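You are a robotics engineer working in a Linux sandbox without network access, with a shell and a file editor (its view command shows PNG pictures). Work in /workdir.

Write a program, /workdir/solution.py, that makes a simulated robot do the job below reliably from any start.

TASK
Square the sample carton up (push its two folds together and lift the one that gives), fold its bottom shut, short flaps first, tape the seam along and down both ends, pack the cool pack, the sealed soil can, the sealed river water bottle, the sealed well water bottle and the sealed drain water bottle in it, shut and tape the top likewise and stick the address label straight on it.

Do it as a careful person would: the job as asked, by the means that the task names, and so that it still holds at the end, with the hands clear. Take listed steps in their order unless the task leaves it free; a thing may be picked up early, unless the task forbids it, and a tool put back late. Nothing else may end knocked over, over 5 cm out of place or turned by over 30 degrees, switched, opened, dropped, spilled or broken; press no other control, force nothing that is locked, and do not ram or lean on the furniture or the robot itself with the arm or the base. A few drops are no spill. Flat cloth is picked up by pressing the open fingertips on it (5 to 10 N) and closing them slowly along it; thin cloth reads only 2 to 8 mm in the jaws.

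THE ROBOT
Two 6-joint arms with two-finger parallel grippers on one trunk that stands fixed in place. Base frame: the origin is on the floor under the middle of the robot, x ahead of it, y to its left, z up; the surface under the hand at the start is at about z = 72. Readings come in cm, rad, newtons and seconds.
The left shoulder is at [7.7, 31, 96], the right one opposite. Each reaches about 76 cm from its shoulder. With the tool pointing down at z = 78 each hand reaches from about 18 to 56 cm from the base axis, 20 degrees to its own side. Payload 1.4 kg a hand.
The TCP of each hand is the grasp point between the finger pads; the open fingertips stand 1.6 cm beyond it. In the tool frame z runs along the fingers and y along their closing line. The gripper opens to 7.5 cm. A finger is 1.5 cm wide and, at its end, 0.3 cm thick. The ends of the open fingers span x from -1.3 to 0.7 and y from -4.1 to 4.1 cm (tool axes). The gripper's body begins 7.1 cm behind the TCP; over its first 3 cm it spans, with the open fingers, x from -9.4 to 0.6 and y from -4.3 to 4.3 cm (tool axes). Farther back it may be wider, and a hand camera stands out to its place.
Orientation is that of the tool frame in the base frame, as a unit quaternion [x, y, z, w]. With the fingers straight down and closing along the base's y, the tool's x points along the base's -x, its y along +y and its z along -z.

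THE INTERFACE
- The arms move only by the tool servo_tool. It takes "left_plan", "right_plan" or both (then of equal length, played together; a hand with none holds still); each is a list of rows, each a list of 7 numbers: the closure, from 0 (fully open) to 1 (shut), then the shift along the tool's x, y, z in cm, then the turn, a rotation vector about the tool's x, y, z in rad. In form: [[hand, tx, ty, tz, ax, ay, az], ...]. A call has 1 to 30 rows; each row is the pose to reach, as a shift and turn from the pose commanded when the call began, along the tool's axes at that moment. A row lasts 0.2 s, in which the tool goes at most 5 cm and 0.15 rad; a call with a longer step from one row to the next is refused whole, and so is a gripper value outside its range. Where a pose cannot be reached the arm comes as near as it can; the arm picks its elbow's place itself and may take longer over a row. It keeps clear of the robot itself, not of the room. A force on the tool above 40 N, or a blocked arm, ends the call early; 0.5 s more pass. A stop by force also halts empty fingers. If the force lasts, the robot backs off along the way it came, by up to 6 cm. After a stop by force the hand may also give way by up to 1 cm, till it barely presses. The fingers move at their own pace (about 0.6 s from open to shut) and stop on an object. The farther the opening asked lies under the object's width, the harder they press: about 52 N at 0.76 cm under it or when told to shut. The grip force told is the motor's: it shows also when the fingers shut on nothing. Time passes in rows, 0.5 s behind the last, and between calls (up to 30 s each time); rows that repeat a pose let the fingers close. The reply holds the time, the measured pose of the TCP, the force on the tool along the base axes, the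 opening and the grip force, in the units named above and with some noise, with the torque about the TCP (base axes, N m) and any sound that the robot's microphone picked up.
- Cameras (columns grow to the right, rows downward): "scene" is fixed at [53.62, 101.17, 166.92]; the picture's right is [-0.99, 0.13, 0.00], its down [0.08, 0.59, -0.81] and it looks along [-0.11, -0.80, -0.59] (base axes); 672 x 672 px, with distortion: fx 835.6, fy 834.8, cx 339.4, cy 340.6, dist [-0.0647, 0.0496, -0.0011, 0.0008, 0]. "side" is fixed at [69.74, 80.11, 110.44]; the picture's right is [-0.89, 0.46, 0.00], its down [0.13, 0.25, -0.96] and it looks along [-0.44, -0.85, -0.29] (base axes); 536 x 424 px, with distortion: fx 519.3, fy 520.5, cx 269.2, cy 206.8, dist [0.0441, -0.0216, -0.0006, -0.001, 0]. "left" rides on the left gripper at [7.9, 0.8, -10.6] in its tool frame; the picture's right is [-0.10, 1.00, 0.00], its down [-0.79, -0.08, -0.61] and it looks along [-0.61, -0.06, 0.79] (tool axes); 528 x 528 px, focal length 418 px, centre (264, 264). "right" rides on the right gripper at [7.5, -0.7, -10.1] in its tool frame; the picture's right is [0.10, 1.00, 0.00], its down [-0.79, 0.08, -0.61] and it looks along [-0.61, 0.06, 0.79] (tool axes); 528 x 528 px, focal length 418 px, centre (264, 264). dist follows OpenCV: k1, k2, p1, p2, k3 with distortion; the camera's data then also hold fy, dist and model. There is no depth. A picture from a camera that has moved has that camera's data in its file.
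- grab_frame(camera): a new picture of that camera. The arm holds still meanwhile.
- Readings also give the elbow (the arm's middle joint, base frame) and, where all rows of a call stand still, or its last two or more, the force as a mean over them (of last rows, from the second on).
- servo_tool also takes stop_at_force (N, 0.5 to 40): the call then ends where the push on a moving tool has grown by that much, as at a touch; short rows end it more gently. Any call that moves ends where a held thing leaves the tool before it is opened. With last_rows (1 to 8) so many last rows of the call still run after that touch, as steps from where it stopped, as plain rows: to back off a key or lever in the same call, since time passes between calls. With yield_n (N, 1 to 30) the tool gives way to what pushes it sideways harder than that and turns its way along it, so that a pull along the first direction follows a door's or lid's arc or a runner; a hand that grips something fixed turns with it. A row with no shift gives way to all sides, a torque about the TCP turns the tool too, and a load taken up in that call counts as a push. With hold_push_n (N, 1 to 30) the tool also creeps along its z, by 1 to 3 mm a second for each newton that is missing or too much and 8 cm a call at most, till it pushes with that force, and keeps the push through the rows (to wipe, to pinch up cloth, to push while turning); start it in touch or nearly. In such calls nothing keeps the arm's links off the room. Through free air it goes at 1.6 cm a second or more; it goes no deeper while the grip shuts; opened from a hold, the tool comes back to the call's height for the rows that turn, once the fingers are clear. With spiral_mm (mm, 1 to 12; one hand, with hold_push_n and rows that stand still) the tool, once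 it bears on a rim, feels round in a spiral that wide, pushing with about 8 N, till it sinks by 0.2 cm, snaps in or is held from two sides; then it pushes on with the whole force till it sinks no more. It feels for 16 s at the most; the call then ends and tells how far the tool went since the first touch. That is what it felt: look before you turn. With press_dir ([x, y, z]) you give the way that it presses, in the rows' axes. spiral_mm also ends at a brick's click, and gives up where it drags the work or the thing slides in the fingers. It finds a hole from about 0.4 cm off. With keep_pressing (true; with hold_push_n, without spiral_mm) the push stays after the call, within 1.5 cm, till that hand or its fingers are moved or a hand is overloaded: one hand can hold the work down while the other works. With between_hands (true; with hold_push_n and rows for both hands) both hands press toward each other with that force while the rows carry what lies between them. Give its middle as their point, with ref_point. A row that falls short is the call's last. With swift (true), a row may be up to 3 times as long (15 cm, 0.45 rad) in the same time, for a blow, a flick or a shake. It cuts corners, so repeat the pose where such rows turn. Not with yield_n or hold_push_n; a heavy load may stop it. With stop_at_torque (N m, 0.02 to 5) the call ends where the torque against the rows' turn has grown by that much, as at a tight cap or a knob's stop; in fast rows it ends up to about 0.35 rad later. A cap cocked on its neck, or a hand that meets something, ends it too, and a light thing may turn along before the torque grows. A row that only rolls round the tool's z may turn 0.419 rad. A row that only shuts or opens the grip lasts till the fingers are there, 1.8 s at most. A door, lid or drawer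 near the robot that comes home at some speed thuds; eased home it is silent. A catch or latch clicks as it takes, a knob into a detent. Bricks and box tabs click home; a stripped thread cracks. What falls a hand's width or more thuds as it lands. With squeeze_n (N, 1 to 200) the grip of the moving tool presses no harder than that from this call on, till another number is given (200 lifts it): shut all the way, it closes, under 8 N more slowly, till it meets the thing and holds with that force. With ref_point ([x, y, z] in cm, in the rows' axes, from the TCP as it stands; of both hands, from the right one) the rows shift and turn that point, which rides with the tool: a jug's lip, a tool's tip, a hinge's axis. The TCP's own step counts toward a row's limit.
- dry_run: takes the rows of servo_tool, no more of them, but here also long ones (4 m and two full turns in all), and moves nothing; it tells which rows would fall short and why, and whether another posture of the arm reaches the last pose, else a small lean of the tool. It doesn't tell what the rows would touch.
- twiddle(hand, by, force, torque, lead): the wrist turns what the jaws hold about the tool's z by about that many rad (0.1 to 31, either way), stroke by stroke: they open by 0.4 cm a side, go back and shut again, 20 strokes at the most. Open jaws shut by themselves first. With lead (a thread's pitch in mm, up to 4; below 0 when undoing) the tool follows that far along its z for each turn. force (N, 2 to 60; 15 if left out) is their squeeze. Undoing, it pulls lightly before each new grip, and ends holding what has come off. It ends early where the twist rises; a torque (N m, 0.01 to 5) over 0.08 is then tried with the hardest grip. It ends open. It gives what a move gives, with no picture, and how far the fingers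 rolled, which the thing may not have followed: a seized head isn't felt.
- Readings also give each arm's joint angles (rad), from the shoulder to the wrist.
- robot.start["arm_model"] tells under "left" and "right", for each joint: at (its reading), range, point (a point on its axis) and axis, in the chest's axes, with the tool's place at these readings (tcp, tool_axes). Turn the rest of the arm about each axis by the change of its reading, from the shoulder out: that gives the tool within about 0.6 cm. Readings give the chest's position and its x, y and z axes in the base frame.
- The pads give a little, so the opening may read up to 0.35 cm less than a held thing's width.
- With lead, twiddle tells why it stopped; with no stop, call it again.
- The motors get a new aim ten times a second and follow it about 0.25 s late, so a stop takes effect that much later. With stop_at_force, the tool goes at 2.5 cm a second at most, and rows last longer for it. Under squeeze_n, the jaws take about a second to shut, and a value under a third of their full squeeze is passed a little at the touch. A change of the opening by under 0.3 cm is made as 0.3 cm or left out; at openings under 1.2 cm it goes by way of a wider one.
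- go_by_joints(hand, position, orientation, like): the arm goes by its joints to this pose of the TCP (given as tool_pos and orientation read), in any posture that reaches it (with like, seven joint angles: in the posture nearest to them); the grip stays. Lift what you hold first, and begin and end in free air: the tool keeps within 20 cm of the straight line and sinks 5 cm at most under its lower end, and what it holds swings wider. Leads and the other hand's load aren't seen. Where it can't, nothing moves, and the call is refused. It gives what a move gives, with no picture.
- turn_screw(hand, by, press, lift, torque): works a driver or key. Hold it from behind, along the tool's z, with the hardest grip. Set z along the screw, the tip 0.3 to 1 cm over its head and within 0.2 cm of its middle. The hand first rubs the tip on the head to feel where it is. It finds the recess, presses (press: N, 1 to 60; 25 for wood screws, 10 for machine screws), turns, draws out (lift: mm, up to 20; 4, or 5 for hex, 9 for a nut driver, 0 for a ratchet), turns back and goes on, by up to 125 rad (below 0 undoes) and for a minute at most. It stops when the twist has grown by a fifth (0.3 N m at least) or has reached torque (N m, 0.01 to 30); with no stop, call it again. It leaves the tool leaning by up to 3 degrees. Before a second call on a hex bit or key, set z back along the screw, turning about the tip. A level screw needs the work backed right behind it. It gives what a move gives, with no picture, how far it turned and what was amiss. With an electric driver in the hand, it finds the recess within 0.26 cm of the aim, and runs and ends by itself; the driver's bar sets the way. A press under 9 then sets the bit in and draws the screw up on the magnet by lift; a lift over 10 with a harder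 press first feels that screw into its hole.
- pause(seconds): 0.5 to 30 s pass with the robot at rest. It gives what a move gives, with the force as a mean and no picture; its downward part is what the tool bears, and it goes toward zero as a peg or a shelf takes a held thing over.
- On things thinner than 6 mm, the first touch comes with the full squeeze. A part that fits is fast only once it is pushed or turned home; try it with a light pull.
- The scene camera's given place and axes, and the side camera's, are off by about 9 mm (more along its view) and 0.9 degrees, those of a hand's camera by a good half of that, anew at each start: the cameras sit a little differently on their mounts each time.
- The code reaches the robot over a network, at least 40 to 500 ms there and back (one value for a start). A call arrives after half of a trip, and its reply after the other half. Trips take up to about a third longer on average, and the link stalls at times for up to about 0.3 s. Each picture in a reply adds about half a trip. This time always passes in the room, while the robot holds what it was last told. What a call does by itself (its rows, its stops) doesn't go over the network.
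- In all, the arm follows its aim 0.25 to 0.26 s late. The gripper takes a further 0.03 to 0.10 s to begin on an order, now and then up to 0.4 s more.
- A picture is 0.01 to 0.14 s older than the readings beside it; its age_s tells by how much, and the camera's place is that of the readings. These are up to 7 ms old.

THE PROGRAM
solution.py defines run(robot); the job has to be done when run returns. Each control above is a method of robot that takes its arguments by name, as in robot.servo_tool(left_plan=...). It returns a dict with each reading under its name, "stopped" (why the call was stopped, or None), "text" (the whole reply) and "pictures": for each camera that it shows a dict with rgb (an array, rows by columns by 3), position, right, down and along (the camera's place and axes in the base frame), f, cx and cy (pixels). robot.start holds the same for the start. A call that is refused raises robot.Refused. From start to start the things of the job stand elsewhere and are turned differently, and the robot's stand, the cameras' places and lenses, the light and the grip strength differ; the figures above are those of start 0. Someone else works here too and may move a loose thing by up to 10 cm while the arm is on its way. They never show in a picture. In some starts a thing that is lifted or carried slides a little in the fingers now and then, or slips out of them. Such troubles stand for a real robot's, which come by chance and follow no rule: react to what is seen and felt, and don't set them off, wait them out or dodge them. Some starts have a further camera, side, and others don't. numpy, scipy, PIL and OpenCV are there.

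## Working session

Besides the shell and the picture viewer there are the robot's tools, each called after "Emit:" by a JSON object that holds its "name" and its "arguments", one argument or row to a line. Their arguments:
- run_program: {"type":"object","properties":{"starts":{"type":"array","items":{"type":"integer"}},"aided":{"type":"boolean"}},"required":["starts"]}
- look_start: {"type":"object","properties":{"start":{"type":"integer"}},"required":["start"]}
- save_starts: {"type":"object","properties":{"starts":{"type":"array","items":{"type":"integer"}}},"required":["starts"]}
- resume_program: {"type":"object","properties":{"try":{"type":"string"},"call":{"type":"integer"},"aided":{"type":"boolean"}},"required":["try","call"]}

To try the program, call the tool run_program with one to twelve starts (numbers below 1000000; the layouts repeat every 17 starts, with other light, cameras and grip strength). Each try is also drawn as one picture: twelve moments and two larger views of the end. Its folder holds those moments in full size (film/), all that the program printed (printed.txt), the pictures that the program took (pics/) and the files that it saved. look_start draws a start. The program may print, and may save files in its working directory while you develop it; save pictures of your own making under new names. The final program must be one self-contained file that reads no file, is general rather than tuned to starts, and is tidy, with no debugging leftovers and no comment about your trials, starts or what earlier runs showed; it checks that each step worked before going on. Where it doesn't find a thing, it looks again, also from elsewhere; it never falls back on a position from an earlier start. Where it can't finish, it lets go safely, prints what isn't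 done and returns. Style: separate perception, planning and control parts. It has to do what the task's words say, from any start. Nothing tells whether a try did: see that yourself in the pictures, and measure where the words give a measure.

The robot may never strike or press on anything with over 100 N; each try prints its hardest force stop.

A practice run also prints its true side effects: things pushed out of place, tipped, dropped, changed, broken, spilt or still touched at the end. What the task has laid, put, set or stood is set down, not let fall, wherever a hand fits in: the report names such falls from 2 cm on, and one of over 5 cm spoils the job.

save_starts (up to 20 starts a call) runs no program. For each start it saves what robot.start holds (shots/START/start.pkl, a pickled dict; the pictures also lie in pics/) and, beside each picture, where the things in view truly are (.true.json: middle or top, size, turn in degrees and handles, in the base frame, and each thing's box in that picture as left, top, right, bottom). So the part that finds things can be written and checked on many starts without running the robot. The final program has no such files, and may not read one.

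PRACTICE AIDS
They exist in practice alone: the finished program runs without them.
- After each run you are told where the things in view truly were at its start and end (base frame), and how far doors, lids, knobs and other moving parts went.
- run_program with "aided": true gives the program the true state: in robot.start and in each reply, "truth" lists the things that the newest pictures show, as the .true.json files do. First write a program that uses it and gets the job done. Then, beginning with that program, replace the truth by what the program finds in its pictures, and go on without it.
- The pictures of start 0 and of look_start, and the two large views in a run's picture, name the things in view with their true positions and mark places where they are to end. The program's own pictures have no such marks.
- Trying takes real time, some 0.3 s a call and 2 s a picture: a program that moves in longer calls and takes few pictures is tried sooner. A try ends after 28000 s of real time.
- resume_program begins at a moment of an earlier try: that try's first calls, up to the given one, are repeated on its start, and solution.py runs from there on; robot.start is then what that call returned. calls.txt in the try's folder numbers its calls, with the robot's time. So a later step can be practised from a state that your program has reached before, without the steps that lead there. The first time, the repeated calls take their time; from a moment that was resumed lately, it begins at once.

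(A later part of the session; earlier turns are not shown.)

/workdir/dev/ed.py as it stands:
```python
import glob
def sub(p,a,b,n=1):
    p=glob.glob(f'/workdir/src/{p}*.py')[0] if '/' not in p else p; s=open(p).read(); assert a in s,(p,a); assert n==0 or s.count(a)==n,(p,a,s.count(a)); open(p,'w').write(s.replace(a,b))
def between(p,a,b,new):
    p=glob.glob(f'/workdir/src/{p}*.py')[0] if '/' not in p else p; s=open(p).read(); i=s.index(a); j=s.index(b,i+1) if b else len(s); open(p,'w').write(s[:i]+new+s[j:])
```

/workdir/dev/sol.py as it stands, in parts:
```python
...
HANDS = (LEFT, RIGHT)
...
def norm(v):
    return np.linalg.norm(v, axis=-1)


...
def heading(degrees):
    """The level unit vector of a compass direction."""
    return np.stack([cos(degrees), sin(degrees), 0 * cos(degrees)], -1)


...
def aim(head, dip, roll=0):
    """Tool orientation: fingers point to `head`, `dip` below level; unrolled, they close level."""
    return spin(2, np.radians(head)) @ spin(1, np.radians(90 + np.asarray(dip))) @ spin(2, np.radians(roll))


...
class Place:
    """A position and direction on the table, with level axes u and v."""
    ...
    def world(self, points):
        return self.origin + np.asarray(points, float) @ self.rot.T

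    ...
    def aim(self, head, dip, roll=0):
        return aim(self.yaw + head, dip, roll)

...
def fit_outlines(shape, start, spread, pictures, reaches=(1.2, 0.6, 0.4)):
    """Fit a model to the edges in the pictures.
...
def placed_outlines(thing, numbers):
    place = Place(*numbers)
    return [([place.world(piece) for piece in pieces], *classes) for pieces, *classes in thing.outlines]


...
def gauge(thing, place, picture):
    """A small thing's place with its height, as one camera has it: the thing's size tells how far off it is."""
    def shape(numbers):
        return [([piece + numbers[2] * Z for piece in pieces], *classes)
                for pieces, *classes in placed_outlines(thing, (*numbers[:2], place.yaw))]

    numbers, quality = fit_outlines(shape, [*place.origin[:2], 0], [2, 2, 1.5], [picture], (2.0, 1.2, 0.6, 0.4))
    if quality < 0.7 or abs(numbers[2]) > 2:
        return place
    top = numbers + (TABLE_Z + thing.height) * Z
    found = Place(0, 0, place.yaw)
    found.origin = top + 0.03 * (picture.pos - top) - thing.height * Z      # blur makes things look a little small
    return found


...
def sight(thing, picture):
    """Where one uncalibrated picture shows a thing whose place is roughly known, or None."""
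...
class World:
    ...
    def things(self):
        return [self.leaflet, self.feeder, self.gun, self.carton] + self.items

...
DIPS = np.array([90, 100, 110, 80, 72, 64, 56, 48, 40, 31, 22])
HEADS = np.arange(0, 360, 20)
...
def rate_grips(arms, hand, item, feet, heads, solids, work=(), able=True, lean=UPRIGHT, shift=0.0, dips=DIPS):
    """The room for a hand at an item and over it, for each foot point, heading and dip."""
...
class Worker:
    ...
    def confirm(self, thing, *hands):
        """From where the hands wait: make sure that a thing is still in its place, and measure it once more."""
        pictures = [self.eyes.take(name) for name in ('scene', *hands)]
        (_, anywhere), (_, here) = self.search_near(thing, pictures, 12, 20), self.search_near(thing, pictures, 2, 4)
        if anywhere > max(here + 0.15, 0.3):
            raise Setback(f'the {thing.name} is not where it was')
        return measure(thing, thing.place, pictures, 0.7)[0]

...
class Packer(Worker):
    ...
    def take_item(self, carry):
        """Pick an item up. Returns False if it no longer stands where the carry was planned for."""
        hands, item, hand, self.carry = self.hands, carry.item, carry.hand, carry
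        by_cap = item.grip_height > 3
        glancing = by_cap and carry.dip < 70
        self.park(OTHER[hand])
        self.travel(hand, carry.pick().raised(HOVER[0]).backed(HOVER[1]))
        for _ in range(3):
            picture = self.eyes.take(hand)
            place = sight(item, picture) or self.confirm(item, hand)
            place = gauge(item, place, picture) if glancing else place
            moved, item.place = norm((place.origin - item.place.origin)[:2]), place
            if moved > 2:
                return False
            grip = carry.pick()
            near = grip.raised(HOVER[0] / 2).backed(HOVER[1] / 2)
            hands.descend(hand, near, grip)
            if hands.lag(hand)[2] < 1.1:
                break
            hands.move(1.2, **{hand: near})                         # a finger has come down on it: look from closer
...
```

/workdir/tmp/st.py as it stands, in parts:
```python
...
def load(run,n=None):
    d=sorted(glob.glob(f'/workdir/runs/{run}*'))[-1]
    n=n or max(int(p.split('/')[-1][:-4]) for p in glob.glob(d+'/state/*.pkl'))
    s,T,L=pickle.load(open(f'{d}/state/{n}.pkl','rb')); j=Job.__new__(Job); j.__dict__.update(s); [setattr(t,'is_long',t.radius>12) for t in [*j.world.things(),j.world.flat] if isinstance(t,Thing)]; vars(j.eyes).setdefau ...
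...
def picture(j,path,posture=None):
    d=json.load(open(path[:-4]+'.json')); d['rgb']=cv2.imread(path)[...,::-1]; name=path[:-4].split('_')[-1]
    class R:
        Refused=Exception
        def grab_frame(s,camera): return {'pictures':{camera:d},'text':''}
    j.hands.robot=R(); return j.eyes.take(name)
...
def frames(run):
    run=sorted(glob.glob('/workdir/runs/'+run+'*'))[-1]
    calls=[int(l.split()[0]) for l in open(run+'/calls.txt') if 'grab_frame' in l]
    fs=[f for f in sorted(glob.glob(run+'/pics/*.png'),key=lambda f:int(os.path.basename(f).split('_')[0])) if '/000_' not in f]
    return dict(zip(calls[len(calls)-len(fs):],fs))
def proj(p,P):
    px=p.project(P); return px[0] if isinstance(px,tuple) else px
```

```bash
cd /workdir/tmp; cat > r7.py <<'EOF'
from st import *
import re
cases=[]
for run in sorted(glob.glob('/workdir/runs/1[45]*_start*')):
    if not os.path.exists(run+'/log.txt'): continue
    L=open(run+'/log.txt').read().split('\n'); ck=None
    for i,l in enumerate(L):
        if m:=re.match(r'== checkpoint (\d+)',l): ck=int(m[1])
        if (m:=re.match(r'carry (.* bottle) (\w+) (\d+) \S+ (\d+)',l)) and int(m[3])<=48 and ck:
            k=next((k for k in range(i,min(i+25,len(L))) if 'descend' in L[k]),None)
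            if k is None: continue
            last=[x for x in L[i:k] if x.startswith('#')]
            if not last: continue
            n0=int(last[-1].split()[0][1:]); n1=int(L[k].split()[0][1:])
            gg=next(x for x in L[k:k+14] if 'grip_gently' in x or 'Trying' in x or 'carry' in x) if any('grip_gently' in x for x in L[k:k+14]) else ''
            cases.append((run.split('/')[-1],ck,m[1],m[2],int(m[3]),int(m[4]),n0,n1,gg.split()[-1] if gg else '?',last[-1].split()[3]))
pickle.dump(cases,open('gl.pkl','wb'))
for c in cases:
    if c[4]<=40: print(*c, 'CONFIRM' if c[7]-c[6]>2 else '')
print(sum(c[7]-c[6]>2 for c in cases if c[4]>40),len([c for c in cases if c[4]>40]),[c for c in cases if c[4]>40 and c[8]=='g0.0'])
EOF
python3 r7.py
```

```text
141_start70 363 river water bottle left 40 320 448 452 ? 55,4,85 CONFIRM
141_start70 363 drain water bottle left 31 300 524 526 ? 59,-11,85 
141_start71 44 well water bottle right 40 0 132 134 ? 54,4,85 
141_start71 413 well water bottle right 40 40 488 492 ? 67,-24,85 CONFIRM
141_start76 368 river water bottle left 22 300 432 436 ? 66,7,84 CONFIRM
141_start83 332 well water bottle left 40 340 426 428 ? 59,-2,85 
142_start101 371 drain water bottle left 40 320 479 483 ? 62,2,85 CONFIRM
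142_start88 403 drain water bottle left 40 0 482 484 ? 62,6,85 
142_start89 406 river water bottle left 22 300 470 472 ? 60,-12,84 
142_start91 342 well water bottle left 22 340 457 459 ? 70,8,84 
142_start91 342 drain water bottle left 31 0 490 492 ? 70,22,85 
142_start95 411 drain water bottle left 22 0 535 537 ? 72,12,84 
143_start104 353 drain water bottle left 31 300 491 493 ? 58,-11,85 
143_start106 346 river water bottle left 22 300 428 430 ? 60,-12,84 
143_start110 378 river water bottle left 22 300 437 441 ? 66,6,84 CONFIRM
143_start117 382 well water bottle left 40 340 492 494 ? 60,2,85 
143_start117 382 well water bottle left 40 340 492 494 ? 60,2,85 
146_start122 428 drain water bottle left 40 0 492 494 g3.0 63,6,85 
146_start124 44 well water bottle right 40 0 143 145 g3.0 48,10,85 
146_start124 44 well water bottle right 40 0 161 163 g3.6 48,11,85 
146_start126 332 drain water bottle left 40 0 469 471 g3.1 52,55,85 
146_start127 394 river water bottle left 22 300 516 520 g2.9 66,7,84 CONFIRM
146_start127 394 river water bottle left 22 300 516 520 g2.9 66,7,84 CONFIRM
146_start127 394 river water bottle left 22 300 516 520 g2.9 66,7,84 CONFIRM
146_start129 410 drain water bottle left 22 0 541 545 g3.0 72,13,84 CONFIRM
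146_start135 351 drain water bottle left 40 0 448 452 g3.4 61,0,85 CONFIRM
151_start139 44 river water bottle right 40 0 112 114 g3.7 54,-2,85 
151_start139 410 drain water bottle left 40 0 501 503 g2.9 63,7,85 
151_start142 370 well water bottle left 22 320 511 515 g3.0 70,8,84 CONFIRM
151_start142 370 well water bottle left 22 340 511 515 g3.0 70,8,84 CONFIRM
151_start142 370 well water bottle left 22 340 511 515 g3.0 70,8,84 CONFIRM
151_start142 370 drain water bottle left 31 0 550 554 g3.3 70,23,85 CONFIRM
151_start144 389 river water bottle left 31 300 454 458 g0.0 66,6,85 CONFIRM
151_start144 389 river water bottle left 31 300 469 473 g0.0 66,5,85 CONFIRM
151_start144 389 river water bottle left 31 300 484 488 g0.0 66,4,85 CONFIRM
151_start144 389 river water bottle left 31 300 501 505 g0.0 66,4,85 CONFIRM
151_start148 46 well water bottle left 40 0 96 98 g3.0 40,16,85 
151_start150 383 river water bottle left 40 260 488 490 g3.0 47,9,85 
151_start151 363 well water bottle left 40 340 485 487 g3.0 59,-1,85 
151_start152 379 well water bottle right 40 0 426 428 g3.1 68,-33,85 
151_start152 379 drain water bottle left 40 320 535 537 g3.4 62,2,85 
11 34 []
```

```bash
cd /workdir/tmp; ../dev/show Edges Picture | head -150; cat > r8.py <<'EOF'
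from st import *
cases=pickle.load(open('gl.pkl','rb')); seen=set(); ims=[]
for run,ck,name,hand,dip,head,n0,n1,g,pos in cases:
    if dip>40 or (run,n0) in seen or run[:3]<'146': continue
    seen.add((run,n0))
    j,T=load(run,ck); fs=frames(run); j.eyes.hide_robot=lambda p:None
    item=[t for t in j.world.items if t.name==name][0]
    n=[k for k in range(n0,n1) if k in fs and hand in fs[k]][0]; p=picture(j,fs[n])
    hov=np.array(list(map(float,pos.split(',')))); 
    est=hov+5*aim(head,dip)[:,2]+.8*aim(head,dip)[:,2]
    if norm(est[:2]-item.place.origin[:2])>1.2: item.place=Place(*est[:2],0)
    s=sight(item,p); place=s or item.place
    def shape(numbers): return [([piece + numbers[2] * Z for piece in pieces], *classes) for pieces, *classes in placed_outlines(item, (*numbers[:2], place.yaw))]
    numbers, quality = fit_outlines(shape, [*place.origin[:2], 0], [2, 2, 1.5], [p], (2.0, 1.2, 0.6, 0.4))
    H=heading(head); d=np.r_[numbers[:2]-item.place.origin[:2],0]
    print(run,n,dip,g,'sight',s is not None,'along %.1f side %.1f z %.1f q %.2f'%(d@H,d@np.cross(Z,H),numbers[2],quality))
    im=cv2.imread(fs[n])
    for col,nn in (((0,255,255),[*item.place.origin[:2],0]),((0,0,255),numbers)):
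        for x,y in proj(p,np.vstack(shape(np.array(nn))[0][0])).reshape(-1,2): cv2.circle(im,(int(x),int(y)),1,col,-1)
    im=im[:220,130:400].copy(); cv2.putText(im,f'{run[-3:]} {n} d{dip}',(2,212),0,.5,(0,255,255),1); ims.append(im)
while len(ims)%6: ims.append(0*ims[0])
cv2.imwrite('z.png',np.vstack([np.hstack(ims[i:i+6]) for i in range(0,len(ims),6)]))
EOF
python3 r8.py
```

```text
# d_perception.py
class Picture:
    """The classes of a picture's pixels, with the camera that took it."""
    def __init__(self, name, data, colours, posture):
        self.name, self.classes = name, classify(colours)
        self.lit = colours[..., 2] > -0.22      # as bright as card that faces upward
        self.warmth = (colours[..., 0] - colours[..., 1]).astype(np.float16)
        self.posture = posture                  # of a hand: joint readings, wrench and drag
        self.pos, self.rot = camera_pose(data)
        self.focal = np.array([data['f'], data.get('fy', data['f'])], float)
        self.centre = np.array([data['cx'], data['cy']], float)
        self.distortion = np.array(data.get('dist', np.zeros(5)), float)
    def depth(self, points):
        return (points - self.pos) @ self.rot[:, 2]
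    def project(self, points):
        seen = (points - self.pos) @ self.rot
        xy = np.clip(seen[..., :2] / np.maximum(seen[..., 2:], 0.1), -3, 3)
        if self.distortion.any():
            k1, k2, p1, p2, k3 = self.distortion
            square = np.minimum((xy ** 2).sum(-1, keepdims=True), 1.2)
            xy = xy * (1 + square * (k1 + square * (k2 + square * k3)) + 2 * xy @ [[p2], [p1]]) + square * [p2, p1]
        return xy * self.focal + self.centre
    def sample(self, pixels, layer=None):
        layer = self.classes if layer is None else layer
        rows, columns = layer.shape
        x, y = np.moveaxis(np.rint(pixels).astype(int), -1, 0)
        inside = (x >= 0) & (x < columns) & (y >= 0) & (y < rows)
        return np.where(inside, layer[np.clip(y, 0, rows - 1), np.clip(x, 0, columns - 1)], HIDDEN)
    def classes_at(self, points):
        return np.where(self.depth(points) > 3, self.sample(self.project(points)), HIDDEN)
    def hide(self, centres, radii, only=SEEN):
        """Mark as hidden the pixels of some classes that these spheres cover."""
        cover = np.zeros(self.classes.shape, np.uint8)
        for pixel, depth, radius in zip(self.project(centres), self.depth(centres), radii):
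            if depth > radius + 0.5:
                cv2.circle(cover, tuple(int(x) for x in pixel), int(self.focal[0] * radius / depth), 1, -1)
        self.classes[(cover > 0) & among(self.classes, only)] = HIDDEN
# d_perception.py
class Edges:
    """Points on a model's outline, each matched to an edge in a picture."""
    SPACING = 5
    def __init__(self, picture, pieces, inside, outside, reach):
        """pieces: convex sets of points, base frame; reach: how far (cm) to look for the edges."""
        self.picture = picture
        vertices = np.vstack(pieces)
        self.ends, self.shares, self.normals = self.trace(pieces)
        self.expected = len(self.shares)
        pixels = picture.project(self.points(vertices))
        span = int(np.clip(reach * picture.focal[0] / max(picture.depth(vertices.mean(0)), 8), 3, 90))
        steps = np.arange(-span - 6, span + 4)
        classes = picture.sample(pixels[:, None] + steps[:, None] * self.normals[:, None])
        within, beyond = among(classes, inside), among(classes, outside)
        def window(mask, shift):
            return mask[:, 6 + shift:7 + shift + 2 * span]
        found = (window(beyond, 0) & window(beyond, 1) & window(beyond, 2) & ~window(beyond, -1)
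                 & (sum(window(within, -k).astype(int) for k in range(1, 7)) >= 3))
        gaps = sum((~window(within, -k)).astype(int) for k in (1, 2))
        nearest = np.where(found, np.abs(steps[6:-3] - 0.5), 1e3).argmin(1)
        rows = np.arange(len(nearest))
        good = found[rows, nearest]
        offsets = steps[6:-3][nearest] - 0.5 - 0.5 * gaps[rows, nearest]
        self.visible = int((classes[:, span + 2:span + 11] != HIDDEN).all(1).sum())
        self.pixels = (pixels + offsets[:, None] * self.normals)[good]
        self.ends, self.shares, self.normals = self.ends[good], self.shares[good], self.normals[good]
    def trace(self, pieces):
        """Sample the outline of the pieces: vertex pairs, shares between them, outward normals."""
        cover = np.zeros(self.picture.classes.shape, np.uint8)
        ends, shares, normals, pixels, first = [], [], [], [], 0
        for piece in pieces:
            if self.picture.depth(piece).min() > 2:
                flat = self.picture.project(piece)
                hull = cv2.convexHull(flat.astype(np.float32), returnPoints=False)[:, 0]
                cv2.fillConvexPoly(cover, np.rint(flat[hull] * 8).astype(np.int32), 1, shift=3)
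                walked = np.r_[0, np.cumsum(norm(flat[np.roll(hull, -1)] - flat[hull]))]
                marks = (np.arange(max(12, int(walked[-1] / self.SPACING))) + 0.5)
                side, share = np.divmod(np.interp(marks * walked[-1] / len(marks), walked, range(len(walked))), 1)
                a, b = hull[side.astype(int) % len(hull)], np.roll(hull, -1)[side.astype(int) % len(hull)]
                along = unit(flat[b] - flat[a] + 1e-9)
                ends.append(first + np.c_[a, b])
                shares.append(share)
                normals.append(np.c_[along[:, 1], -along[:, 0]])
                pixels.append(flat[a] + share[:, None] * (flat[b] - flat[a]))
            first += len(piece)
        if not ends:
            return np.zeros((0, 2), int), np.zeros(0), np.zeros((0, 2))
        ends, shares, normals, pixels = (np.concatenate(part) for part in (ends, shares, normals, pixels))
        x, y = np.rint(pixels + 2 * normals).astype(int).T
        free = (x >= 0) & (x < cover.shape[1]) & (y >= 0) & (y < cover.shape[0])
        free[free] = cover[y[free], x[free]] == 0
        return ends[free], shares[free], normals[free]
    def points(self, vertices):
        a, b = vertices[self.ends[:, 0]], vertices[self.ends[:, 1]]
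        return a + self.shares[:, None] * (b - a)
    def errors(self, vertices):
        """How far (pixels) the model's outline lies off the matched edges."""
        return ((self.picture.project(self.points(vertices)) - self.pixels) * self.normals).sum(-1)
146_start122 493 40 g3.0 sight True along -1.5 side 0.2 z -0.2 q 0.89
146_start124 144 40 g3.0 sight True along 0.9 side -0.0 z -0.3 q 0.98
146_start124 162 40 g3.6 sight True along 1.1 side 0.6 z -0.3 q 1.00
146_start126 470 40 g3.1 sight True along -1.2 side 0.7 z 0.1 q 0.64
146_start127 517 22 g2.9 sight False along 2.2 side -0.1 z -0.8 q 0.71
146_start129 542 22 g3.0 sight False along 1.2 side -0.1 z -0.6 q 0.67
146_start135 449 40 g3.4 sight True along 0.8 side -0.7 z -0.7 q 0.95
151_start139 113 40 g3.7 sight True along -1.2 side -0.1 z -0.4 q 0.80
151_start139 502 40 g2.9 sight True along -1.7 side -0.6 z -0.3 q 0.94
151_start142 512 22 g3.0 sight False along -1.1 side 2.0 z -0.3 q 0.98
151_start142 551 31 g3.3 sight False along -0.7 side -0.5 z -0.4 q 0.86
151_start144 455 31 g0.0 sight False along -0.2 side -0.0 z -0.8 q 0.60
151_start144 470 31 g0.0 sight False along -0.8 side 0.1 z -0.8 q 0.60
151_start144 485 31 g0.0 sight False along -0.7 side 0.0 z -0.9 q 0.60
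151_start144 502 31 g0.0 sight False along -0.2 side -0.2 z -0.8 q 0.60
151_start148 97 40 g3.0 sight True along -1.0 side -0.6 z -0.4 q 0.86
151_start150 489 40 g3.0 sight True along -0.8 side -0.1 z 0.0 q 0.92
151_start151 486 40 g3.0 sight True along 0.4 side -0.5 z -0.5 q 0.77
151_start152 427 40 g3.1 sight True along -0.9 side -0.0 z -0.3 q 1.00
151_start152 536 40 g3.4 sight True along 0.5 side -0.2 z -0.2 q 0.78
```

View /workdir/tmp/z.png

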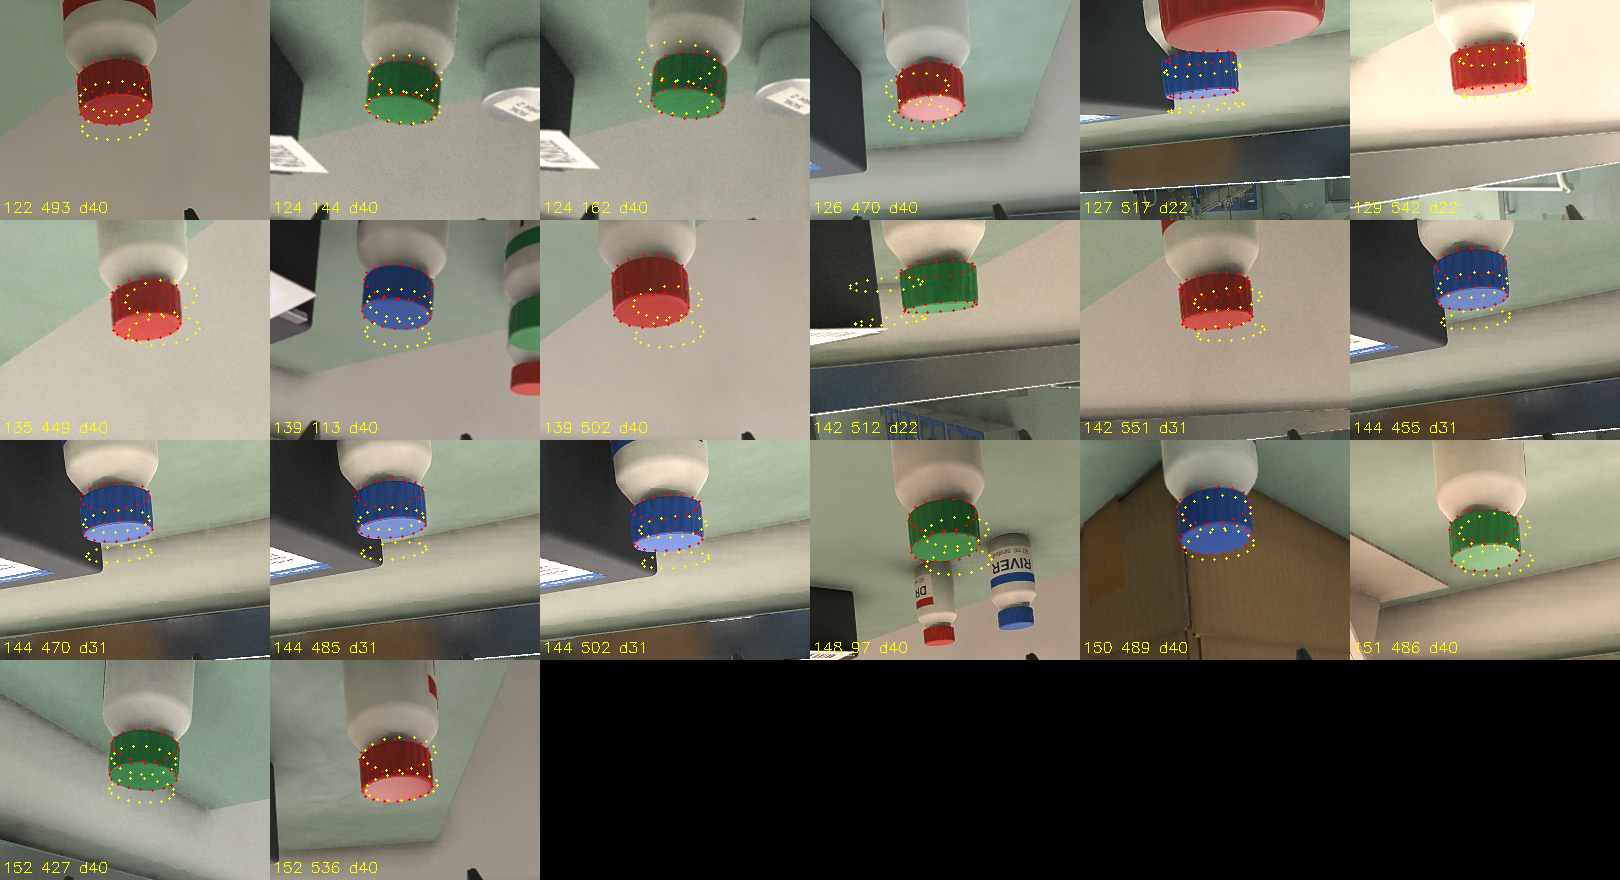

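```bash
cd /workdir/dev; python3 - <<'EOF'
from ed import *
sub('k_',"""            place = sight(item, picture) or self.confirm(item, hand)
            place = gauge(item, place, picture) if glancing else place
""","""            place = sight(item, picture)
            place = glancing and gauge(item, place or item.place, picture) or place or self.confirm(item, hand)
""")
sub('d_','''    """A small thing's place with its height, as one camera has it: the thing's size tells how far off it is."""''','''    """A small thing's place with its height, as one camera has it, or None. Its size tells how far off it is."""''')
sub('d_',"""    if quality < 0.7 or abs(numbers[2]) > 2:
        return place
""","""    if quality < 0.5 or abs(numbers[2]) > 2:
        return None
""")
EOF
grep -n "gauge(" ../src/*.py; ./build; cd ../tmp; cat > r9.py <<'EOF'
from st import *
j,T=load('151_start144',566); w=j.world; item=w.items[0]; print(item.name,item.place.numbers,w.feeder.place.numbers if hasattr(w,'feeder') else [t.name for t in w.things()])
for hand in HANDS:
    for solids in ([],w.solids(item,*w.items),w.solids(item)):
        r=rate_grips(j.arms,hand,item,[item.place.origin],HEADS,solids)[0]
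        k=np.argsort(-r.ravel())[:6]; print(hand,len(solids),[(int(HEADS[i//len(DIPS)]),int(DIPS[i%len(DIPS)]),round(float(r.ravel()[i]),2)) for i in k])
EOF
python3 r9.py; ../dev/show ease
```

```text
../src/d_perception.py:316:def gauge(thing, place, picture):
../src/k_items.py:17:            place = glancing and gauge(item, place or item.place, picture) or place or self.confirm(item, hand)
river water bottle [68.1  0.  -0. ] [ 60.5  -5.1 226.4]
left 0 [(340, 31, 2.11), (320, 31, 2.11), (0, 31, 1.93), (320, 22, 1.34), (300, 22, 1.34), (0, 22, 1.34)]
left 12 [(300, 22, -0.8), (300, 31, -0.92), (340, 40, -1.05), (0, 31, -1.11), (340, 31, -1.11), (320, 31, -1.11)]
left 14 [(300, 22, -0.8), (300, 31, -0.92), (340, 40, -1.05), (0, 31, -1.11), (340, 31, -1.11), (320, 31, -1.11)]
right 0 [(40, 31, 2.11), (20, 31, 2.11), (0, 31, 1.84), (0, 22, 1.34), (20, 22, 1.34), (40, 22, 1.34)]
right 12 [(20, 31, -1.01), (0, 31, -1.11), (20, 40, -1.12), (0, 22, -1.43), (340, 22, -1.55), (20, 22, -1.67)]
right 14 [(20, 31, -1.01), (0, 31, -1.11), (20, 40, -1.12), (0, 22, -1.43), (340, 22, -1.55), (20, 22, -1.67)]
# e_planning.py
def ease(arm, pos, rot, gap, solids, **conditions):
    """Like room_left, for poses of the tool; nearness to the joints' limits counts as lack of room."""
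    q, leeway = arm.solve(pos, rot)
    room, gap = np.array(20 * leeway), np.broadcast_to(gap, leeway.shape).ravel()
    able = np.flatnonzero(room > -1.5)
    for batch in np.array_split(able, 1 + len(able) // 800) if len(able) else ():
        room.flat[batch] = np.minimum(room.flat[batch],
                                      room_left(arm, q.reshape(-1, 6)[batch], gap[batch], solids, **conditions))
    return room
```

```bash
cd /workdir; for s in 137 153 144 155; do echo "== $s"; awk '/== checkpoint [0-9]+ 5 /,/== checkpoint [0-9]+ 6 /' runs/151_start$s/log.txt | cut -c1-170 | grep -v "withdraw\|park" | sed -n '14,75p'; done | head -230
```

```text
== 137
   T [31.7, -17.7, 85.1] yaw -60 tilt 90 | Fb=-2 Lb=86 Rb=88
#268 finish_long:3213 L 38,-4,93 e-0.2,-0.2,0.1 a1 g0.3 F0,0,-4 
   T [31.8, -17.6, 85.1] yaw -60 tilt 90 | Bb=59 Bt=2
#269 finish_long:3213 L 37,-4,93 e-0.1,-0.2,0.1 a1 g0.3 F0,0,-4 
   T [31.8, -17.5, 85.1] yaw -60 tilt 90 | Bb=65
#270 finish_long:3213 L 37,-4,92 e-0.1,-0.2,0.2 a1 g0.3 F0,0,-4 
   T [31.8, -17.5, 85.1] yaw -60 tilt 90 | Bb=71 Lb=88
#271 finish_long:3213 L 37,-4,92 e-0.1,-0.1,0.1 a1 g0.3 F0,0,-4 
   T [31.8, -17.3, 85.1] yaw -60 tilt 90 | Bb=77
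#272 finish_long:3218 L 39,-3,95 e0.1,0.1,0.2 a1 g0.3 
   T [32.1, -17.1, 85.2] yaw -59 tilt 90 | Bb=41 Lb=84
#273 finish_long:3219 L 39,-3,95 e0.0,0.2,0.1 a0 g2.6 
#274 finish_long:3220 L 35,3,95 e-0.0,0.1,0.0 a0 g2.6 
#276 look_at:2639 R 29,-23,111 e0.0,-0.1,-0.0 a0 g7.5 
   box  [ 39.4 -12.7 -58.2  87.4  86.9  39.5  86.2  -1.4] err [ 0.1  0.5  0.8 -0.4 -2.   0.2  2.9 -0. ] 0.98
#279 trap_shorts:3228 R 37,-7,101 e-0.3,0.3,-0.2 a1 g0.0 
#280 trap_shorts:3229 R 37,-7,92 e-0.7,-0.3,-0.8 a2 g0.0 F0,0,-4 
   T [34.6, -16.0, 85.1] yaw -58 tilt 90 | Lb=86
#281 trap_shorts:3230 R 37,-7,90 e-0.7,-0.2,-0.6 a2 g0.0 F0,0,-8 
   T [34.5, -16.0, 85.1] yaw -58 tilt 90 | Lb=103 Rb=93
#282 trap_shorts:3232 R 37,-7,90 e-0.8,-0.2,-0.8 a2 g0.0 F0,0,-6 
#283 pinch_long:3195 L 25,-4,96 e-0.2,0.0,-0.2 a1 g4.5 
#284 pinch_long:3196 L 28,-10,96 e-0.5,0.0,-0.5 a2 g4.4 
   T [34.6, -16.0, 85.1] yaw -59 tilt 90 | Lb=105 Rb=95
#285 pinch_long:3197 L 28,-10,96 e0.0,-0.0,-0.1 a1 g0.0 
Setback while trying to fold the long bottom flaps: a long flap is not in the fingers
#287 let_go:3723 L 28,-10,96 e0.0,-0.0,-0.1 a1 g0.0 | R 37,-7,90 e-0.6,-0.2,-0.8 a2 g0.0 
   T [34.2, -16.2, 85.1] yaw -59 tilt 90 | Ft=2 Lb=103
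   T [34.5, -16.8, 85.1] yaw -59 tilt 90 | Bb=39 Lb=83 Rb=89
#298 look_at:2639 R 28,-22,111 e0.0,0.0,-0.1 a1 g7.5 
   box  [ 41.7 -12.2 -57.4  87.1  88.1  39.9  83.7  -1.1] err [ 0.1  0.6  1.6 -1.3 -0.5  0.7  0.4 -0.1] 0.98
#301 trap_shorts:3228 R 40,-7,101 e-0.2,0.1,0.0 a0 g0.0 
#302 trap_shorts:3229 R 40,-7,92 e-0.6,-0.1,-0.1 a2 g0.0 F0,0,-4 
   T [35.9, -15.9, 86.7] yaw -58 tilt 96 | Bb=74 Lb=88
#303 trap_shorts:3230 R 40,-7,90 e-0.3,-0.2,-0.2 a1 g0.0 F0,0,-8 
   T [37.4, -15.7, 85.1] yaw -55 tilt 90 | Bb=68 Ft=-0 Lb=99
#304 trap_shorts:3232 R 40,-7,90 e-0.4,-0.2,-0.2 a1 g0.0 F0,0,-7 
#305 pinch_long:3195 L 27,-4,96 e0.1,0.1,0.4 a1 g4.5 
#306 pinch_long:3196 L 30,-9,96 e0.1,0.3,-0.5 a1 g4.5 
   T [38.0, -16.8, 85.1] yaw -53 tilt 90 | Bw=91 Lb=104 Lw=89 Rb=91
#307 pinch_long:3197 L 30,-9,96 e1.1,0.9,-0.4 a3 g0.3 
   T [37.9, -16.9, 85.1] yaw -52 tilt 90 | Bb=69
#308 trap_shorts:3236 L 33,-7,95 e-1.3,-0.7,0.7 a9 g1.3 F0,0,-4 
   T [37.5, -17.4, 85.1] yaw -53 tilt 90 | Bb=71 Fb=11
#309 trap_shorts:3237 R 40,-7,103 e-0.1,-0.2,-0.4 a2 g0.0 
   T [33.9, -20.5, 89.2] yaw -65 tilt 103 | Bb=31 Fb=23 Lb=86 Rb=84
#310 finish_long:3213 L 34,-7,94 e-0.5,-0.9,2.8 a6 g0.2 F0,0,-4 
   T [33.3, -20.3, 89.0] yaw -66 tilt 102 | Fb=37
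#311 finish_long:3218 L 31,-9,96 e-0.3,-0.4,0.6 a2 g0.2 
   T [34.5, -19.0, 85.6] yaw -61 tilt 90 | Fb=6
#312 finish_long:3219 L 31,-9,96 e-0.2,-0.0,0.1 a0 g2.5 
   T [34.3, -19.2, 85.1] yaw -59 tilt 90 | Fb=12
#313 finish_long:3220 L 27,-3,96 e0.2,-0.1,0.1 a0 g2.5 
   T [34.3, -19.2, 85.1] yaw -59 tilt 90 | Rw=90
#315 look_at:2639 R 34,-21,114 e0.1,-0.0,0.0 a0 g7.5 
   box  [ 41.4 -14.4 -58.   88.8  88.8  30.3  85.4  12.3] err [ 0.   0.6  1.  -0.7  3.3 -0.4  1.   0.2] 0.9
#318 look_at:2639 R 33,-22,114 e0.1,0.0,0.1 a1 g7.5 
   box  [ 41.4 -14.4 -58.1  88.8  88.6  30.7  84.   12.3] err [ 0.   0.6  0.9 -0.7  3.1  0.  -0.4  0.2] 0.91
Setback while trying to fold the long bottom flaps: a long flap does not stay folded
#321 let_go:3723 L 27,-3,96 e0.2,-0.0,0.0 a0 g2.5 | R 33,-22,114 e0.1,0.0,0.0 a1 g7.5 
#327 look_at:2639 R 35,-24,110 e0.1,0.0,-0.2 a1 g7.5 
   box  [ 41.3 -14.5 -58.2  89.1  82.4  30.   78.5  12.9] err [-0.   0.5  0.8 -0.4 -3.1 -0.7 -5.9  0.8] 0.87
== 153
#236 trap_shorts:3236 L 38,-7,94 e-0.1,-0.1,0.1 a1 g0.3 F0,0,-4 
   T [31.9, -21.2, 85.1] yaw -59 tilt 90 | Bb=49
#237 trap_shorts:3237 R 34,-13,103 e0.0,-0.1,-0.0 a1 g0.0 
   T [31.9, -21.2, 85.1] yaw -59 tilt 90 | Lb=86 Rb=88
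#238 finish_long:3213 L 37,-8,93 e-0.1,-0.1,0.1 a1 g0.3 F0,0,-4 
   T [31.9, -21.2, 85.1] yaw -59 tilt 90 | Bb=59
#239 finish_long:3213 L 37,-8,93 e-0.1,-0.1,0.1 a1 g0.3 F0,0,-4 
   T [31.9, -21.2, 85.1] yaw -59 tilt 90 | Bb=65
#240 finish_long:3213 L 37,-8,92 e-0.1,-0.2,0.1 a1 g0.3 F0,0,-4 
   T [31.9, -21.2, 85.1] yaw -59 tilt 90 | Bb=71 Lb=88
#241 finish_long:3213 L 37,-8,92 e-0.2,-0.1,0.1 a1 g0.3 F0,0,-4 
   T [31.9, -21.1, 85.1] yaw -59 tilt 90 | Bb=77
#242 finish_long:3218 L 39,-7,95 e0.1,0.0,0.0 a0 g0.3 
   T [32.1, -21.1, 85.2] yaw -59 tilt 90 | Bb=40 Lb=85
#243 finish_long:3219 L 39,-7,95 e0.0,0.0,0.0 a0 g2.6 
   T [32.1, -21.1, 85.1] yaw -58 tilt 90 | Bb=38
#244 finish_long:3220 L 35,-1,95 e-0.0,-0.0,-0.0 a0 g2.6 
#246 look_at:2639 R 28,-28,117 e-0.0,-0.0,0.0 a0 g7.5 
   box  [ 38.9 -17.6 -60.2  89.7  88.   40.4  90.8  -2.5] err [-0.3 -0.6 -2.2  1.7  0.3  2.1  6.5 -1. ] 0.79
   T [32.1, -21.1, 85.1] yaw -58 tilt 90 | Ft=1
#249 trap_shorts:3228 R 37,-12,101 e0.0,-0.0,0.1 a0 g0.0 
#250 trap_shorts:3229 R 37,-12,92 e-0.2,-0.2,-0.2 a1 g0.0 F0,0,-4 
   T [33.0, -20.8, 85.9] yaw -58 tilt 93 | Bb=53 Lb=86
#251 trap_shorts:3230 R 37,-12,90 e-0.4,-0.3,-0.2 a1 g0.0 F0,0,-8 
   T [33.9, -20.2, 85.5] yaw -58 tilt 92 | Bb=67 Lb=96
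#252 trap_shorts:3232 R 37,-12,90 e-0.4,-0.3,-0.3 a1 g0.0 F0,0,-7 
#253 pinch_long:3195 L 24,-9,96 e-0.3,-0.0,-0.0 a0 g4.5 
#254 pinch_long:3196 L 27,-14,96 e-0.2,0.0,-0.2 a0 g4.5 
   T [33.9, -20.2, 85.4] yaw -58 tilt 92 | Fb=0
#255 pinch_long:3197 L 27,-14,96 e-0.0,-0.1,-0.0 a0 g0.0 
Setback while trying to fold the long bottom flaps: a long flap is not in the fingers
#257 let_go:3723 L 27,-14,96 e-0.0,-0.1,-0.0 a0 g0.0 | R 37,-12,90 e-0.2,-0.1,-0.0 a1 g0.0 
   T [34.1, -20.0, 85.1] yaw -57 tilt 90 | Lb=93
   T [34.2, -20.1, 85.1] yaw -56 tilt 90 | Bb=64
   T [34.2, -20.2, 85.1] yaw -56 tilt 90 | Bb=38 Lb=83
#268 look_at:2639 R 33,-19,110 e-0.1,-0.0,0.0 a0 g7.5 
#269 look_at:2639 R 30,-14,111 e-0.2,0.1,0.0 a0 g7.5 
   box  [ 40.6 -16.  -56.2  89.6  91.8  37.6  78.6   1.4] err [-0.5 -0.1 -0.2  1.9  3.2 -0.6 -4.5  1.4] 0.83
#272 trap_shorts:3228 R 28,-13,101 e-0.1,-0.1,-0.1 a1 g0.0 
#273 trap_shorts:3228 R 38,-11,101 e0.1,-0.0,0.0 a0 g0.0 
#274 trap_shorts:3229 R 38,-11,92 e0.1,-0.0,0.3 a0 g0.0 F0,0,-4 
   T [34.8, -19.9, 85.5] yaw -56 tilt 91 | Bb=47 Lb=85
#275 trap_shorts:3230 R 38,-11,90 e-0.2,-0.4,-0.5 a2 g0.0 F0,0,-8 
   T [36.2, -19.8, 85.1] yaw -52 tilt 90 | Bb=69 Lb=98
#276 trap_shorts:3232 R 38,-11,90 e-0.2,-0.4,-0.5 a2 g0.0 F0,0,-6 
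#277 pinch_long:3195 L 26,-8,96 e-0.0,0.1,-0.4 a0 g4.5 
#278 pinch_long:3196 L 29,-13,96 e-0.1,0.2,-0.4 a0 g4.5 
   T [36.2, -19.8, 85.1] yaw -52 tilt 90 | Rb=90
#279 pinch_long:3197 L 29,-13,96 e1.0,0.8,-0.4 a2 g0.3 
#280 trap_shorts:3236 L 32,-11,95 e-1.0,-0.7,0.8 a9 g1.4 F0,0,-4 
   T [36.1, -20.1, 85.2] yaw -52 tilt 90 | Bb=71 Fb=12
#281 trap_shorts:3237 R 38,-11,103 e0.2,-0.1,0.2 a1 g0.0 
   T [33.0, -23.0, 88.5] yaw -62 tilt 102 | Bb=30 Bw=90 Fb=25 Lb=85 Lw=90 Rb=84
#282 finish_long:3213 L 33,-11,94 e-0.6,-0.9,1.9 a4 g0.3 F0,0,-4 
   T [32.0, -22.6, 87.6] yaw -63 tilt 99 | Fb=41 Lb=87
#283 finish_long:3213 L 33,-10,93 e-1.0,-0.5,0.7 a3 g0.3 F0,0,-4 
   T [31.8, -21.6, 86.0] yaw -64 tilt 93 | Fb=55 Rb=87
#284 finish_long:3213 L 33,-10,92 e-1.2,-0.4,0.4 a3 g0.3 F0,0,-4 
   T [31.5, -21.4, 85.6] yaw -64 tilt 92 | Bw=92 Fb=65 Lb=89 Lw=88
#285 finish_long:3213 L 34,-10,92 e-1.2,-0.2,0.1 a3 g0.3 F0,0,-4 
   T [31.9, -21.0, 85.1] yaw -64 tilt 90 | Fb=76 Rb=88
#286 finish_long:3218 L 32,-11,95 e-0.2,-0.4,0.5 a2 g0.3 
== 144
   T [32.2, -22.0, 85.1] yaw -62 tilt 90 | Bb=49 Lb=98
#209 trap_shorts:3237 R 34,-13,103 e0.2,-0.2,-0.2 a1 g0.0 
   T [32.2, -22.0, 85.1] yaw -62 tilt 90 | Fb=-2 Lb=86 Rb=88
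#210 finish_long:3213 L 38,-7,93 e-0.4,-0.4,0.0 a1 g0.3 F0,0,-4 
   T [32.3, -22.0, 85.1] yaw -62 tilt 90 | Bb=58 Bt=2
#211 finish_long:3213 L 37,-8,93 e-0.4,-0.4,-0.0 a1 g0.3 F0,0,-4 
   T [32.3, -22.0, 85.1] yaw -62 tilt 90 | Bb=64 Lb=88
#212 finish_long:3213 L 37,-8,92 e-0.4,-0.3,-0.1 a1 g0.3 F0,0,-4 
   T [32.3, -21.9, 85.1] yaw -62 tilt 90 | Bb=71
#213 finish_long:3213 L 37,-8,92 e-0.4,-0.3,-0.1 a1 g0.3 F0,0,-4 
   T [32.3, -21.8, 85.1] yaw -62 tilt 90 | Bb=76
#214 finish_long:3218 L 39,-7,95 e-0.0,-0.1,0.1 a1 g0.3 
   T [32.8, -21.7, 85.2] yaw -61 tilt 90 | Bb=40 Lb=84
#215 finish_long:3219 L 39,-7,95 e-0.1,-0.1,-0.0 a1 g2.5 
   T [32.8, -21.7, 85.1] yaw -61 tilt 90 | Bb=38
#216 finish_long:3220 L 35,-1,95 e-0.1,0.0,-0.3 a1 g2.5 
   T [32.8, -21.7, 85.1] yaw -61 tilt 90 | Rw=88
#218 look_at:2639 R 27,-20,103 e-0.2,0.3,-0.1 a5 g7.5 
#219 look_at:2639 R 28,-18,112 e0.0,0.1,0.2 a1 g7.5 
   box  [ 39.3 -17.2 -60.3  90.3  91.   36.8  88.4   0.9] err [-0.8  0.8  0.7  1.9  3.1 -1.4  4.3  2.3] 0.71
   T [32.8, -21.7, 85.1] yaw -61 tilt 90 | Ft=0
#222 trap_shorts:3228 R 28,-11,106 e0.1,-0.1,-0.1 a0 g0.0 
#223 trap_shorts:3228 R 37,-12,101 e0.0,-0.0,0.0 a1 g0.0 
#224 trap_shorts:3229 R 37,-12,92 e-0.1,-0.1,-0.1 a1 g0.0 F0,0,-4 
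   T [33.5, -21.4, 85.9] yaw -61 tilt 93 | Bb=50
#225 trap_shorts:3230 R 37,-12,90 e-0.4,-0.4,-0.6 a2 g0.0 F0,0,-8 
   T [34.8, -21.3, 85.1] yaw -58 tilt 90 | Bb=69 Lb=98
#226 trap_shorts:3232 R 37,-12,90 e-0.4,-0.4,-0.6 a2 g0.0 F0,0,-6 
#227 pinch_long:3195 L 25,-8,96 e-0.3,-0.0,-0.3 a0 g4.5 
#228 pinch_long:3196 L 28,-14,96 e0.0,-0.0,-0.0 a1 g4.5 
#229 pinch_long:3197 L 28,-14,96 e1.1,0.5,0.0 a3 g0.3 
#230 trap_shorts:3236 L 31,-12,95 e-0.4,-0.5,1.4 a8 g1.2 F0,0,-4 
   T [35.1, -21.5, 85.3] yaw -60 tilt 90 | Fb=11
#231 trap_shorts:3237 R 37,-12,103 e0.0,-0.3,-0.2 a1 g0.0 
   T [31.2, -24.0, 88.0] yaw -67 tilt 100 | Bb=30 Fb=27 Lb=85 Rb=85
#232 finish_long:3213 L 32,-11,94 e-0.9,-0.4,0.7 a3 g0.3 F0,0,-4 
   T [30.5, -22.8, 85.7] yaw -68 tilt 92 | Fb=48 Lb=88 Rb=86
#233 finish_long:3213 L 32,-11,93 e-1.1,-0.2,0.3 a3 g0.3 F0,0,-4 
   T [30.2, -22.6, 85.3] yaw -68 tilt 91 | Fb=57
#234 finish_long:3213 L 32,-11,92 e-1.3,-0.2,0.1 a3 g0.3 F0,0,-4 
   T [30.0, -22.5, 85.2] yaw -69 tilt 90 | Fb=66
#235 finish_long:3213 L 33,-11,92 e-1.2,-0.1,0.0 a3 g0.3 F0,0,-4 
   T [30.1, -22.4, 85.1] yaw -68 tilt 90 | Fb=75 Lb=89 Rb=88
#236 finish_long:3218 L 31,-12,95 e-0.3,-0.4,0.5 a2 g0.3 
   T [31.5, -22.7, 85.3] yaw -66 tilt 90 | Fb=39 Lb=88
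#237 finish_long:3219 L 31,-12,95 e-0.2,-0.2,0.2 a1 g2.5 
   T [31.5, -22.6, 85.1] yaw -66 tilt 90 | Fb=37
#238 finish_long:3220 L 28,-6,95 e-0.0,-0.1,-0.2 a0 g2.5 
#240 look_at:2639 R 27,-18,100 e-0.2,0.4,-0.1 a5 g7.5 
#241 look_at:2639 R 30,-13,110 e0.0,0.1,-0.1 a1 g7.5 
   box  [ 38.3 -18.4 -64.7  89.5  89.6  28.9  79.9  40.3] err [-0.7  1.   1.3  0.7  2.6 -1.2 -7.6  3.1] 0.94
#244 look_at:2639 R 28,-17,110 e-0.0,0.1,-0.0 a1 g7.5 
   box  [ 38.3 -18.5 -64.5  90.2  91.6  31.   81.7  42.2] err [-0.7  1.   1.5  1.4  4.6  0.9 -5.8  5. ] 0.8
   off addre[-1.2  1.5  1.4] cool [-0.7  1.4  2. ] soil [-1.9  1.1  0. ] river[-1.4  1.6  0. ] well [-0.6  1.5  0. ] drain[-1.5  1.5  0. ]
== checkpoint 245 6 fold the long bottom flaps  cpu=2 t=598
== 155
   T [30.6, -21.7, 85.1] yaw -59 tilt 90 | Bb=49 Bw=91 Ft=1 Lb=102 Lw=89
#266 trap_shorts:3237 R 33,-14,103 e0.1,-0.1,-0.2 a1 g0.0 
   T [30.6, -21.7, 85.1] yaw -59 tilt 90 | Fb=-2 Lb=86 Rb=88
#267 finish_long:3213 L 37,-8,93 e-0.2,-0.2,0.1 a1 g0.3 F0,0,-4 
   T [30.6, -21.7, 85.1] yaw -59 tilt 90 | Bb=59
#268 finish_long:3213 L 37,-8,93 e-0.2,-0.2,0.1 a1 g0.3 F0,0,-4 
   T [30.6, -21.6, 85.1] yaw -59 tilt 90 | Bb=65
#269 finish_long:3213 L 36,-8,92 e-0.2,-0.3,0.2 a1 g0.3 F0,0,-4 
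   T [30.6, -21.6, 85.1] yaw -59 tilt 90 | Bb=70 Lb=88
#270 finish_long:3213 L 36,-8,92 e-0.2,-0.2,0.1 a1 g0.3 F0,0,-4 
   T [30.5, -21.6, 85.1] yaw -59 tilt 90 | Bb=76
#271 finish_long:3218 L 38,-7,95 e-0.0,-0.0,0.0 a0 g0.3 
   T [30.9, -21.4, 85.2] yaw -59 tilt 90 | Bb=40 Lb=85
#272 finish_long:3219 L 38,-7,95 e-0.0,-0.1,0.0 a0 g2.6 
   T [30.9, -21.4, 85.1] yaw -59 tilt 90 | Bb=38
#273 finish_long:3220 L 34,-2,95 e-0.0,-0.1,0.0 a0 g2.6 
#275 look_at:2639 R 27,-20,104 e-0.0,0.2,-0.2 a5 g7.5 
#276 look_at:2639 R 27,-18,114 e-0.0,0.1,-0.0 a1 g7.5 
   box  [ 38.1 -17.5 -58.8  90.6  90.9  37.3  88.4  -0.7] err [ 0.2 -0.2  0.2  1.4  3.3 -0.8  4.1  0.8] 0.8
#279 trap_shorts:3228 R 27,-14,106 e-0.1,-0.0,-0.1 a1 g0.0 
#280 trap_shorts:3228 R 36,-12,101 e0.1,-0.1,-0.1 a0 g0.0 
#281 trap_shorts:3229 R 36,-12,92 e-0.1,-0.1,-0.1 a1 g0.0 F0,0,-4 
   T [31.8, -21.0, 86.0] yaw -58 tilt 93 | Bb=54 Lb=87
#282 trap_shorts:3230 R 36,-12,90 e-0.3,-0.4,-0.3 a2 g0.0 F0,0,-8 
   T [32.9, -20.8, 85.1] yaw -56 tilt 90 | Bb=70 Lb=99 Rb=91
#283 trap_shorts:3232 R 36,-12,90 e-0.3,-0.3,-0.3 a2 g0.0 F0,0,-7 
#284 pinch_long:3195 L 23,-9,96 e-0.2,0.0,-0.3 a0 g4.5 
#285 pinch_long:3196 L 26,-14,96 e-0.0,0.0,-0.0 a0 g4.5 
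   T [33.3, -21.4, 85.1] yaw -55 tilt 90 | Lb=101
#286 pinch_long:3197 L 26,-14,96 e1.0,0.5,0.0 a2 g0.3 
   T [33.2, -21.5, 85.1] yaw -53 tilt 90 | Ft=-0
#287 trap_shorts:3236 L 30,-12,95 e-0.8,-0.7,1.2 a8 g1.3 F0,0,-4 
   T [33.3, -21.8, 85.1] yaw -54 tilt 90 | Fb=11
#288 trap_shorts:3237 R 36,-12,103 e0.1,-0.4,-0.3 a1 g0.0 
   T [30.0, -24.6, 88.3] yaw -63 tilt 101 | Bb=31 Fb=27 Lb=85 Rb=85
#289 finish_long:3213 L 30,-12,94 e-0.9,-0.4,0.7 a3 g0.3 F0,0,-4 
   T [28.7, -23.4, 85.7] yaw -65 tilt 92 | Fb=48 Lb=88 Rb=86
#290 finish_long:3213 L 31,-12,93 e-1.0,-0.3,0.2 a2 g0.3 F0,0,-4 
   T [28.7, -23.0, 85.2] yaw -66 tilt 90 | Fb=58
#291 finish_long:3213 L 31,-11,92 e-1.0,-0.2,0.2 a2 g0.3 F0,0,-4 
   T [28.8, -22.9, 85.1] yaw -65 tilt 90 | Fb=67
#292 finish_long:3213 L 31,-11,92 e-1.0,-0.0,0.1 a2 g0.3 F0,0,-4 
   T [28.8, -22.7, 85.1] yaw -65 tilt 90 | Fb=76 Lb=89 Rb=88
#293 finish_long:3218 L 30,-12,95 e-0.3,-0.3,0.5 a2 g0.3 
   T [29.9, -23.1, 85.3] yaw -63 tilt 90 | Fb=39
#294 finish_long:3219 L 30,-12,95 e-0.2,-0.2,0.2 a1 g2.6 
#295 finish_long:3220 L 26,-7,95 e-0.0,-0.1,-0.1 a0 g2.6 
```

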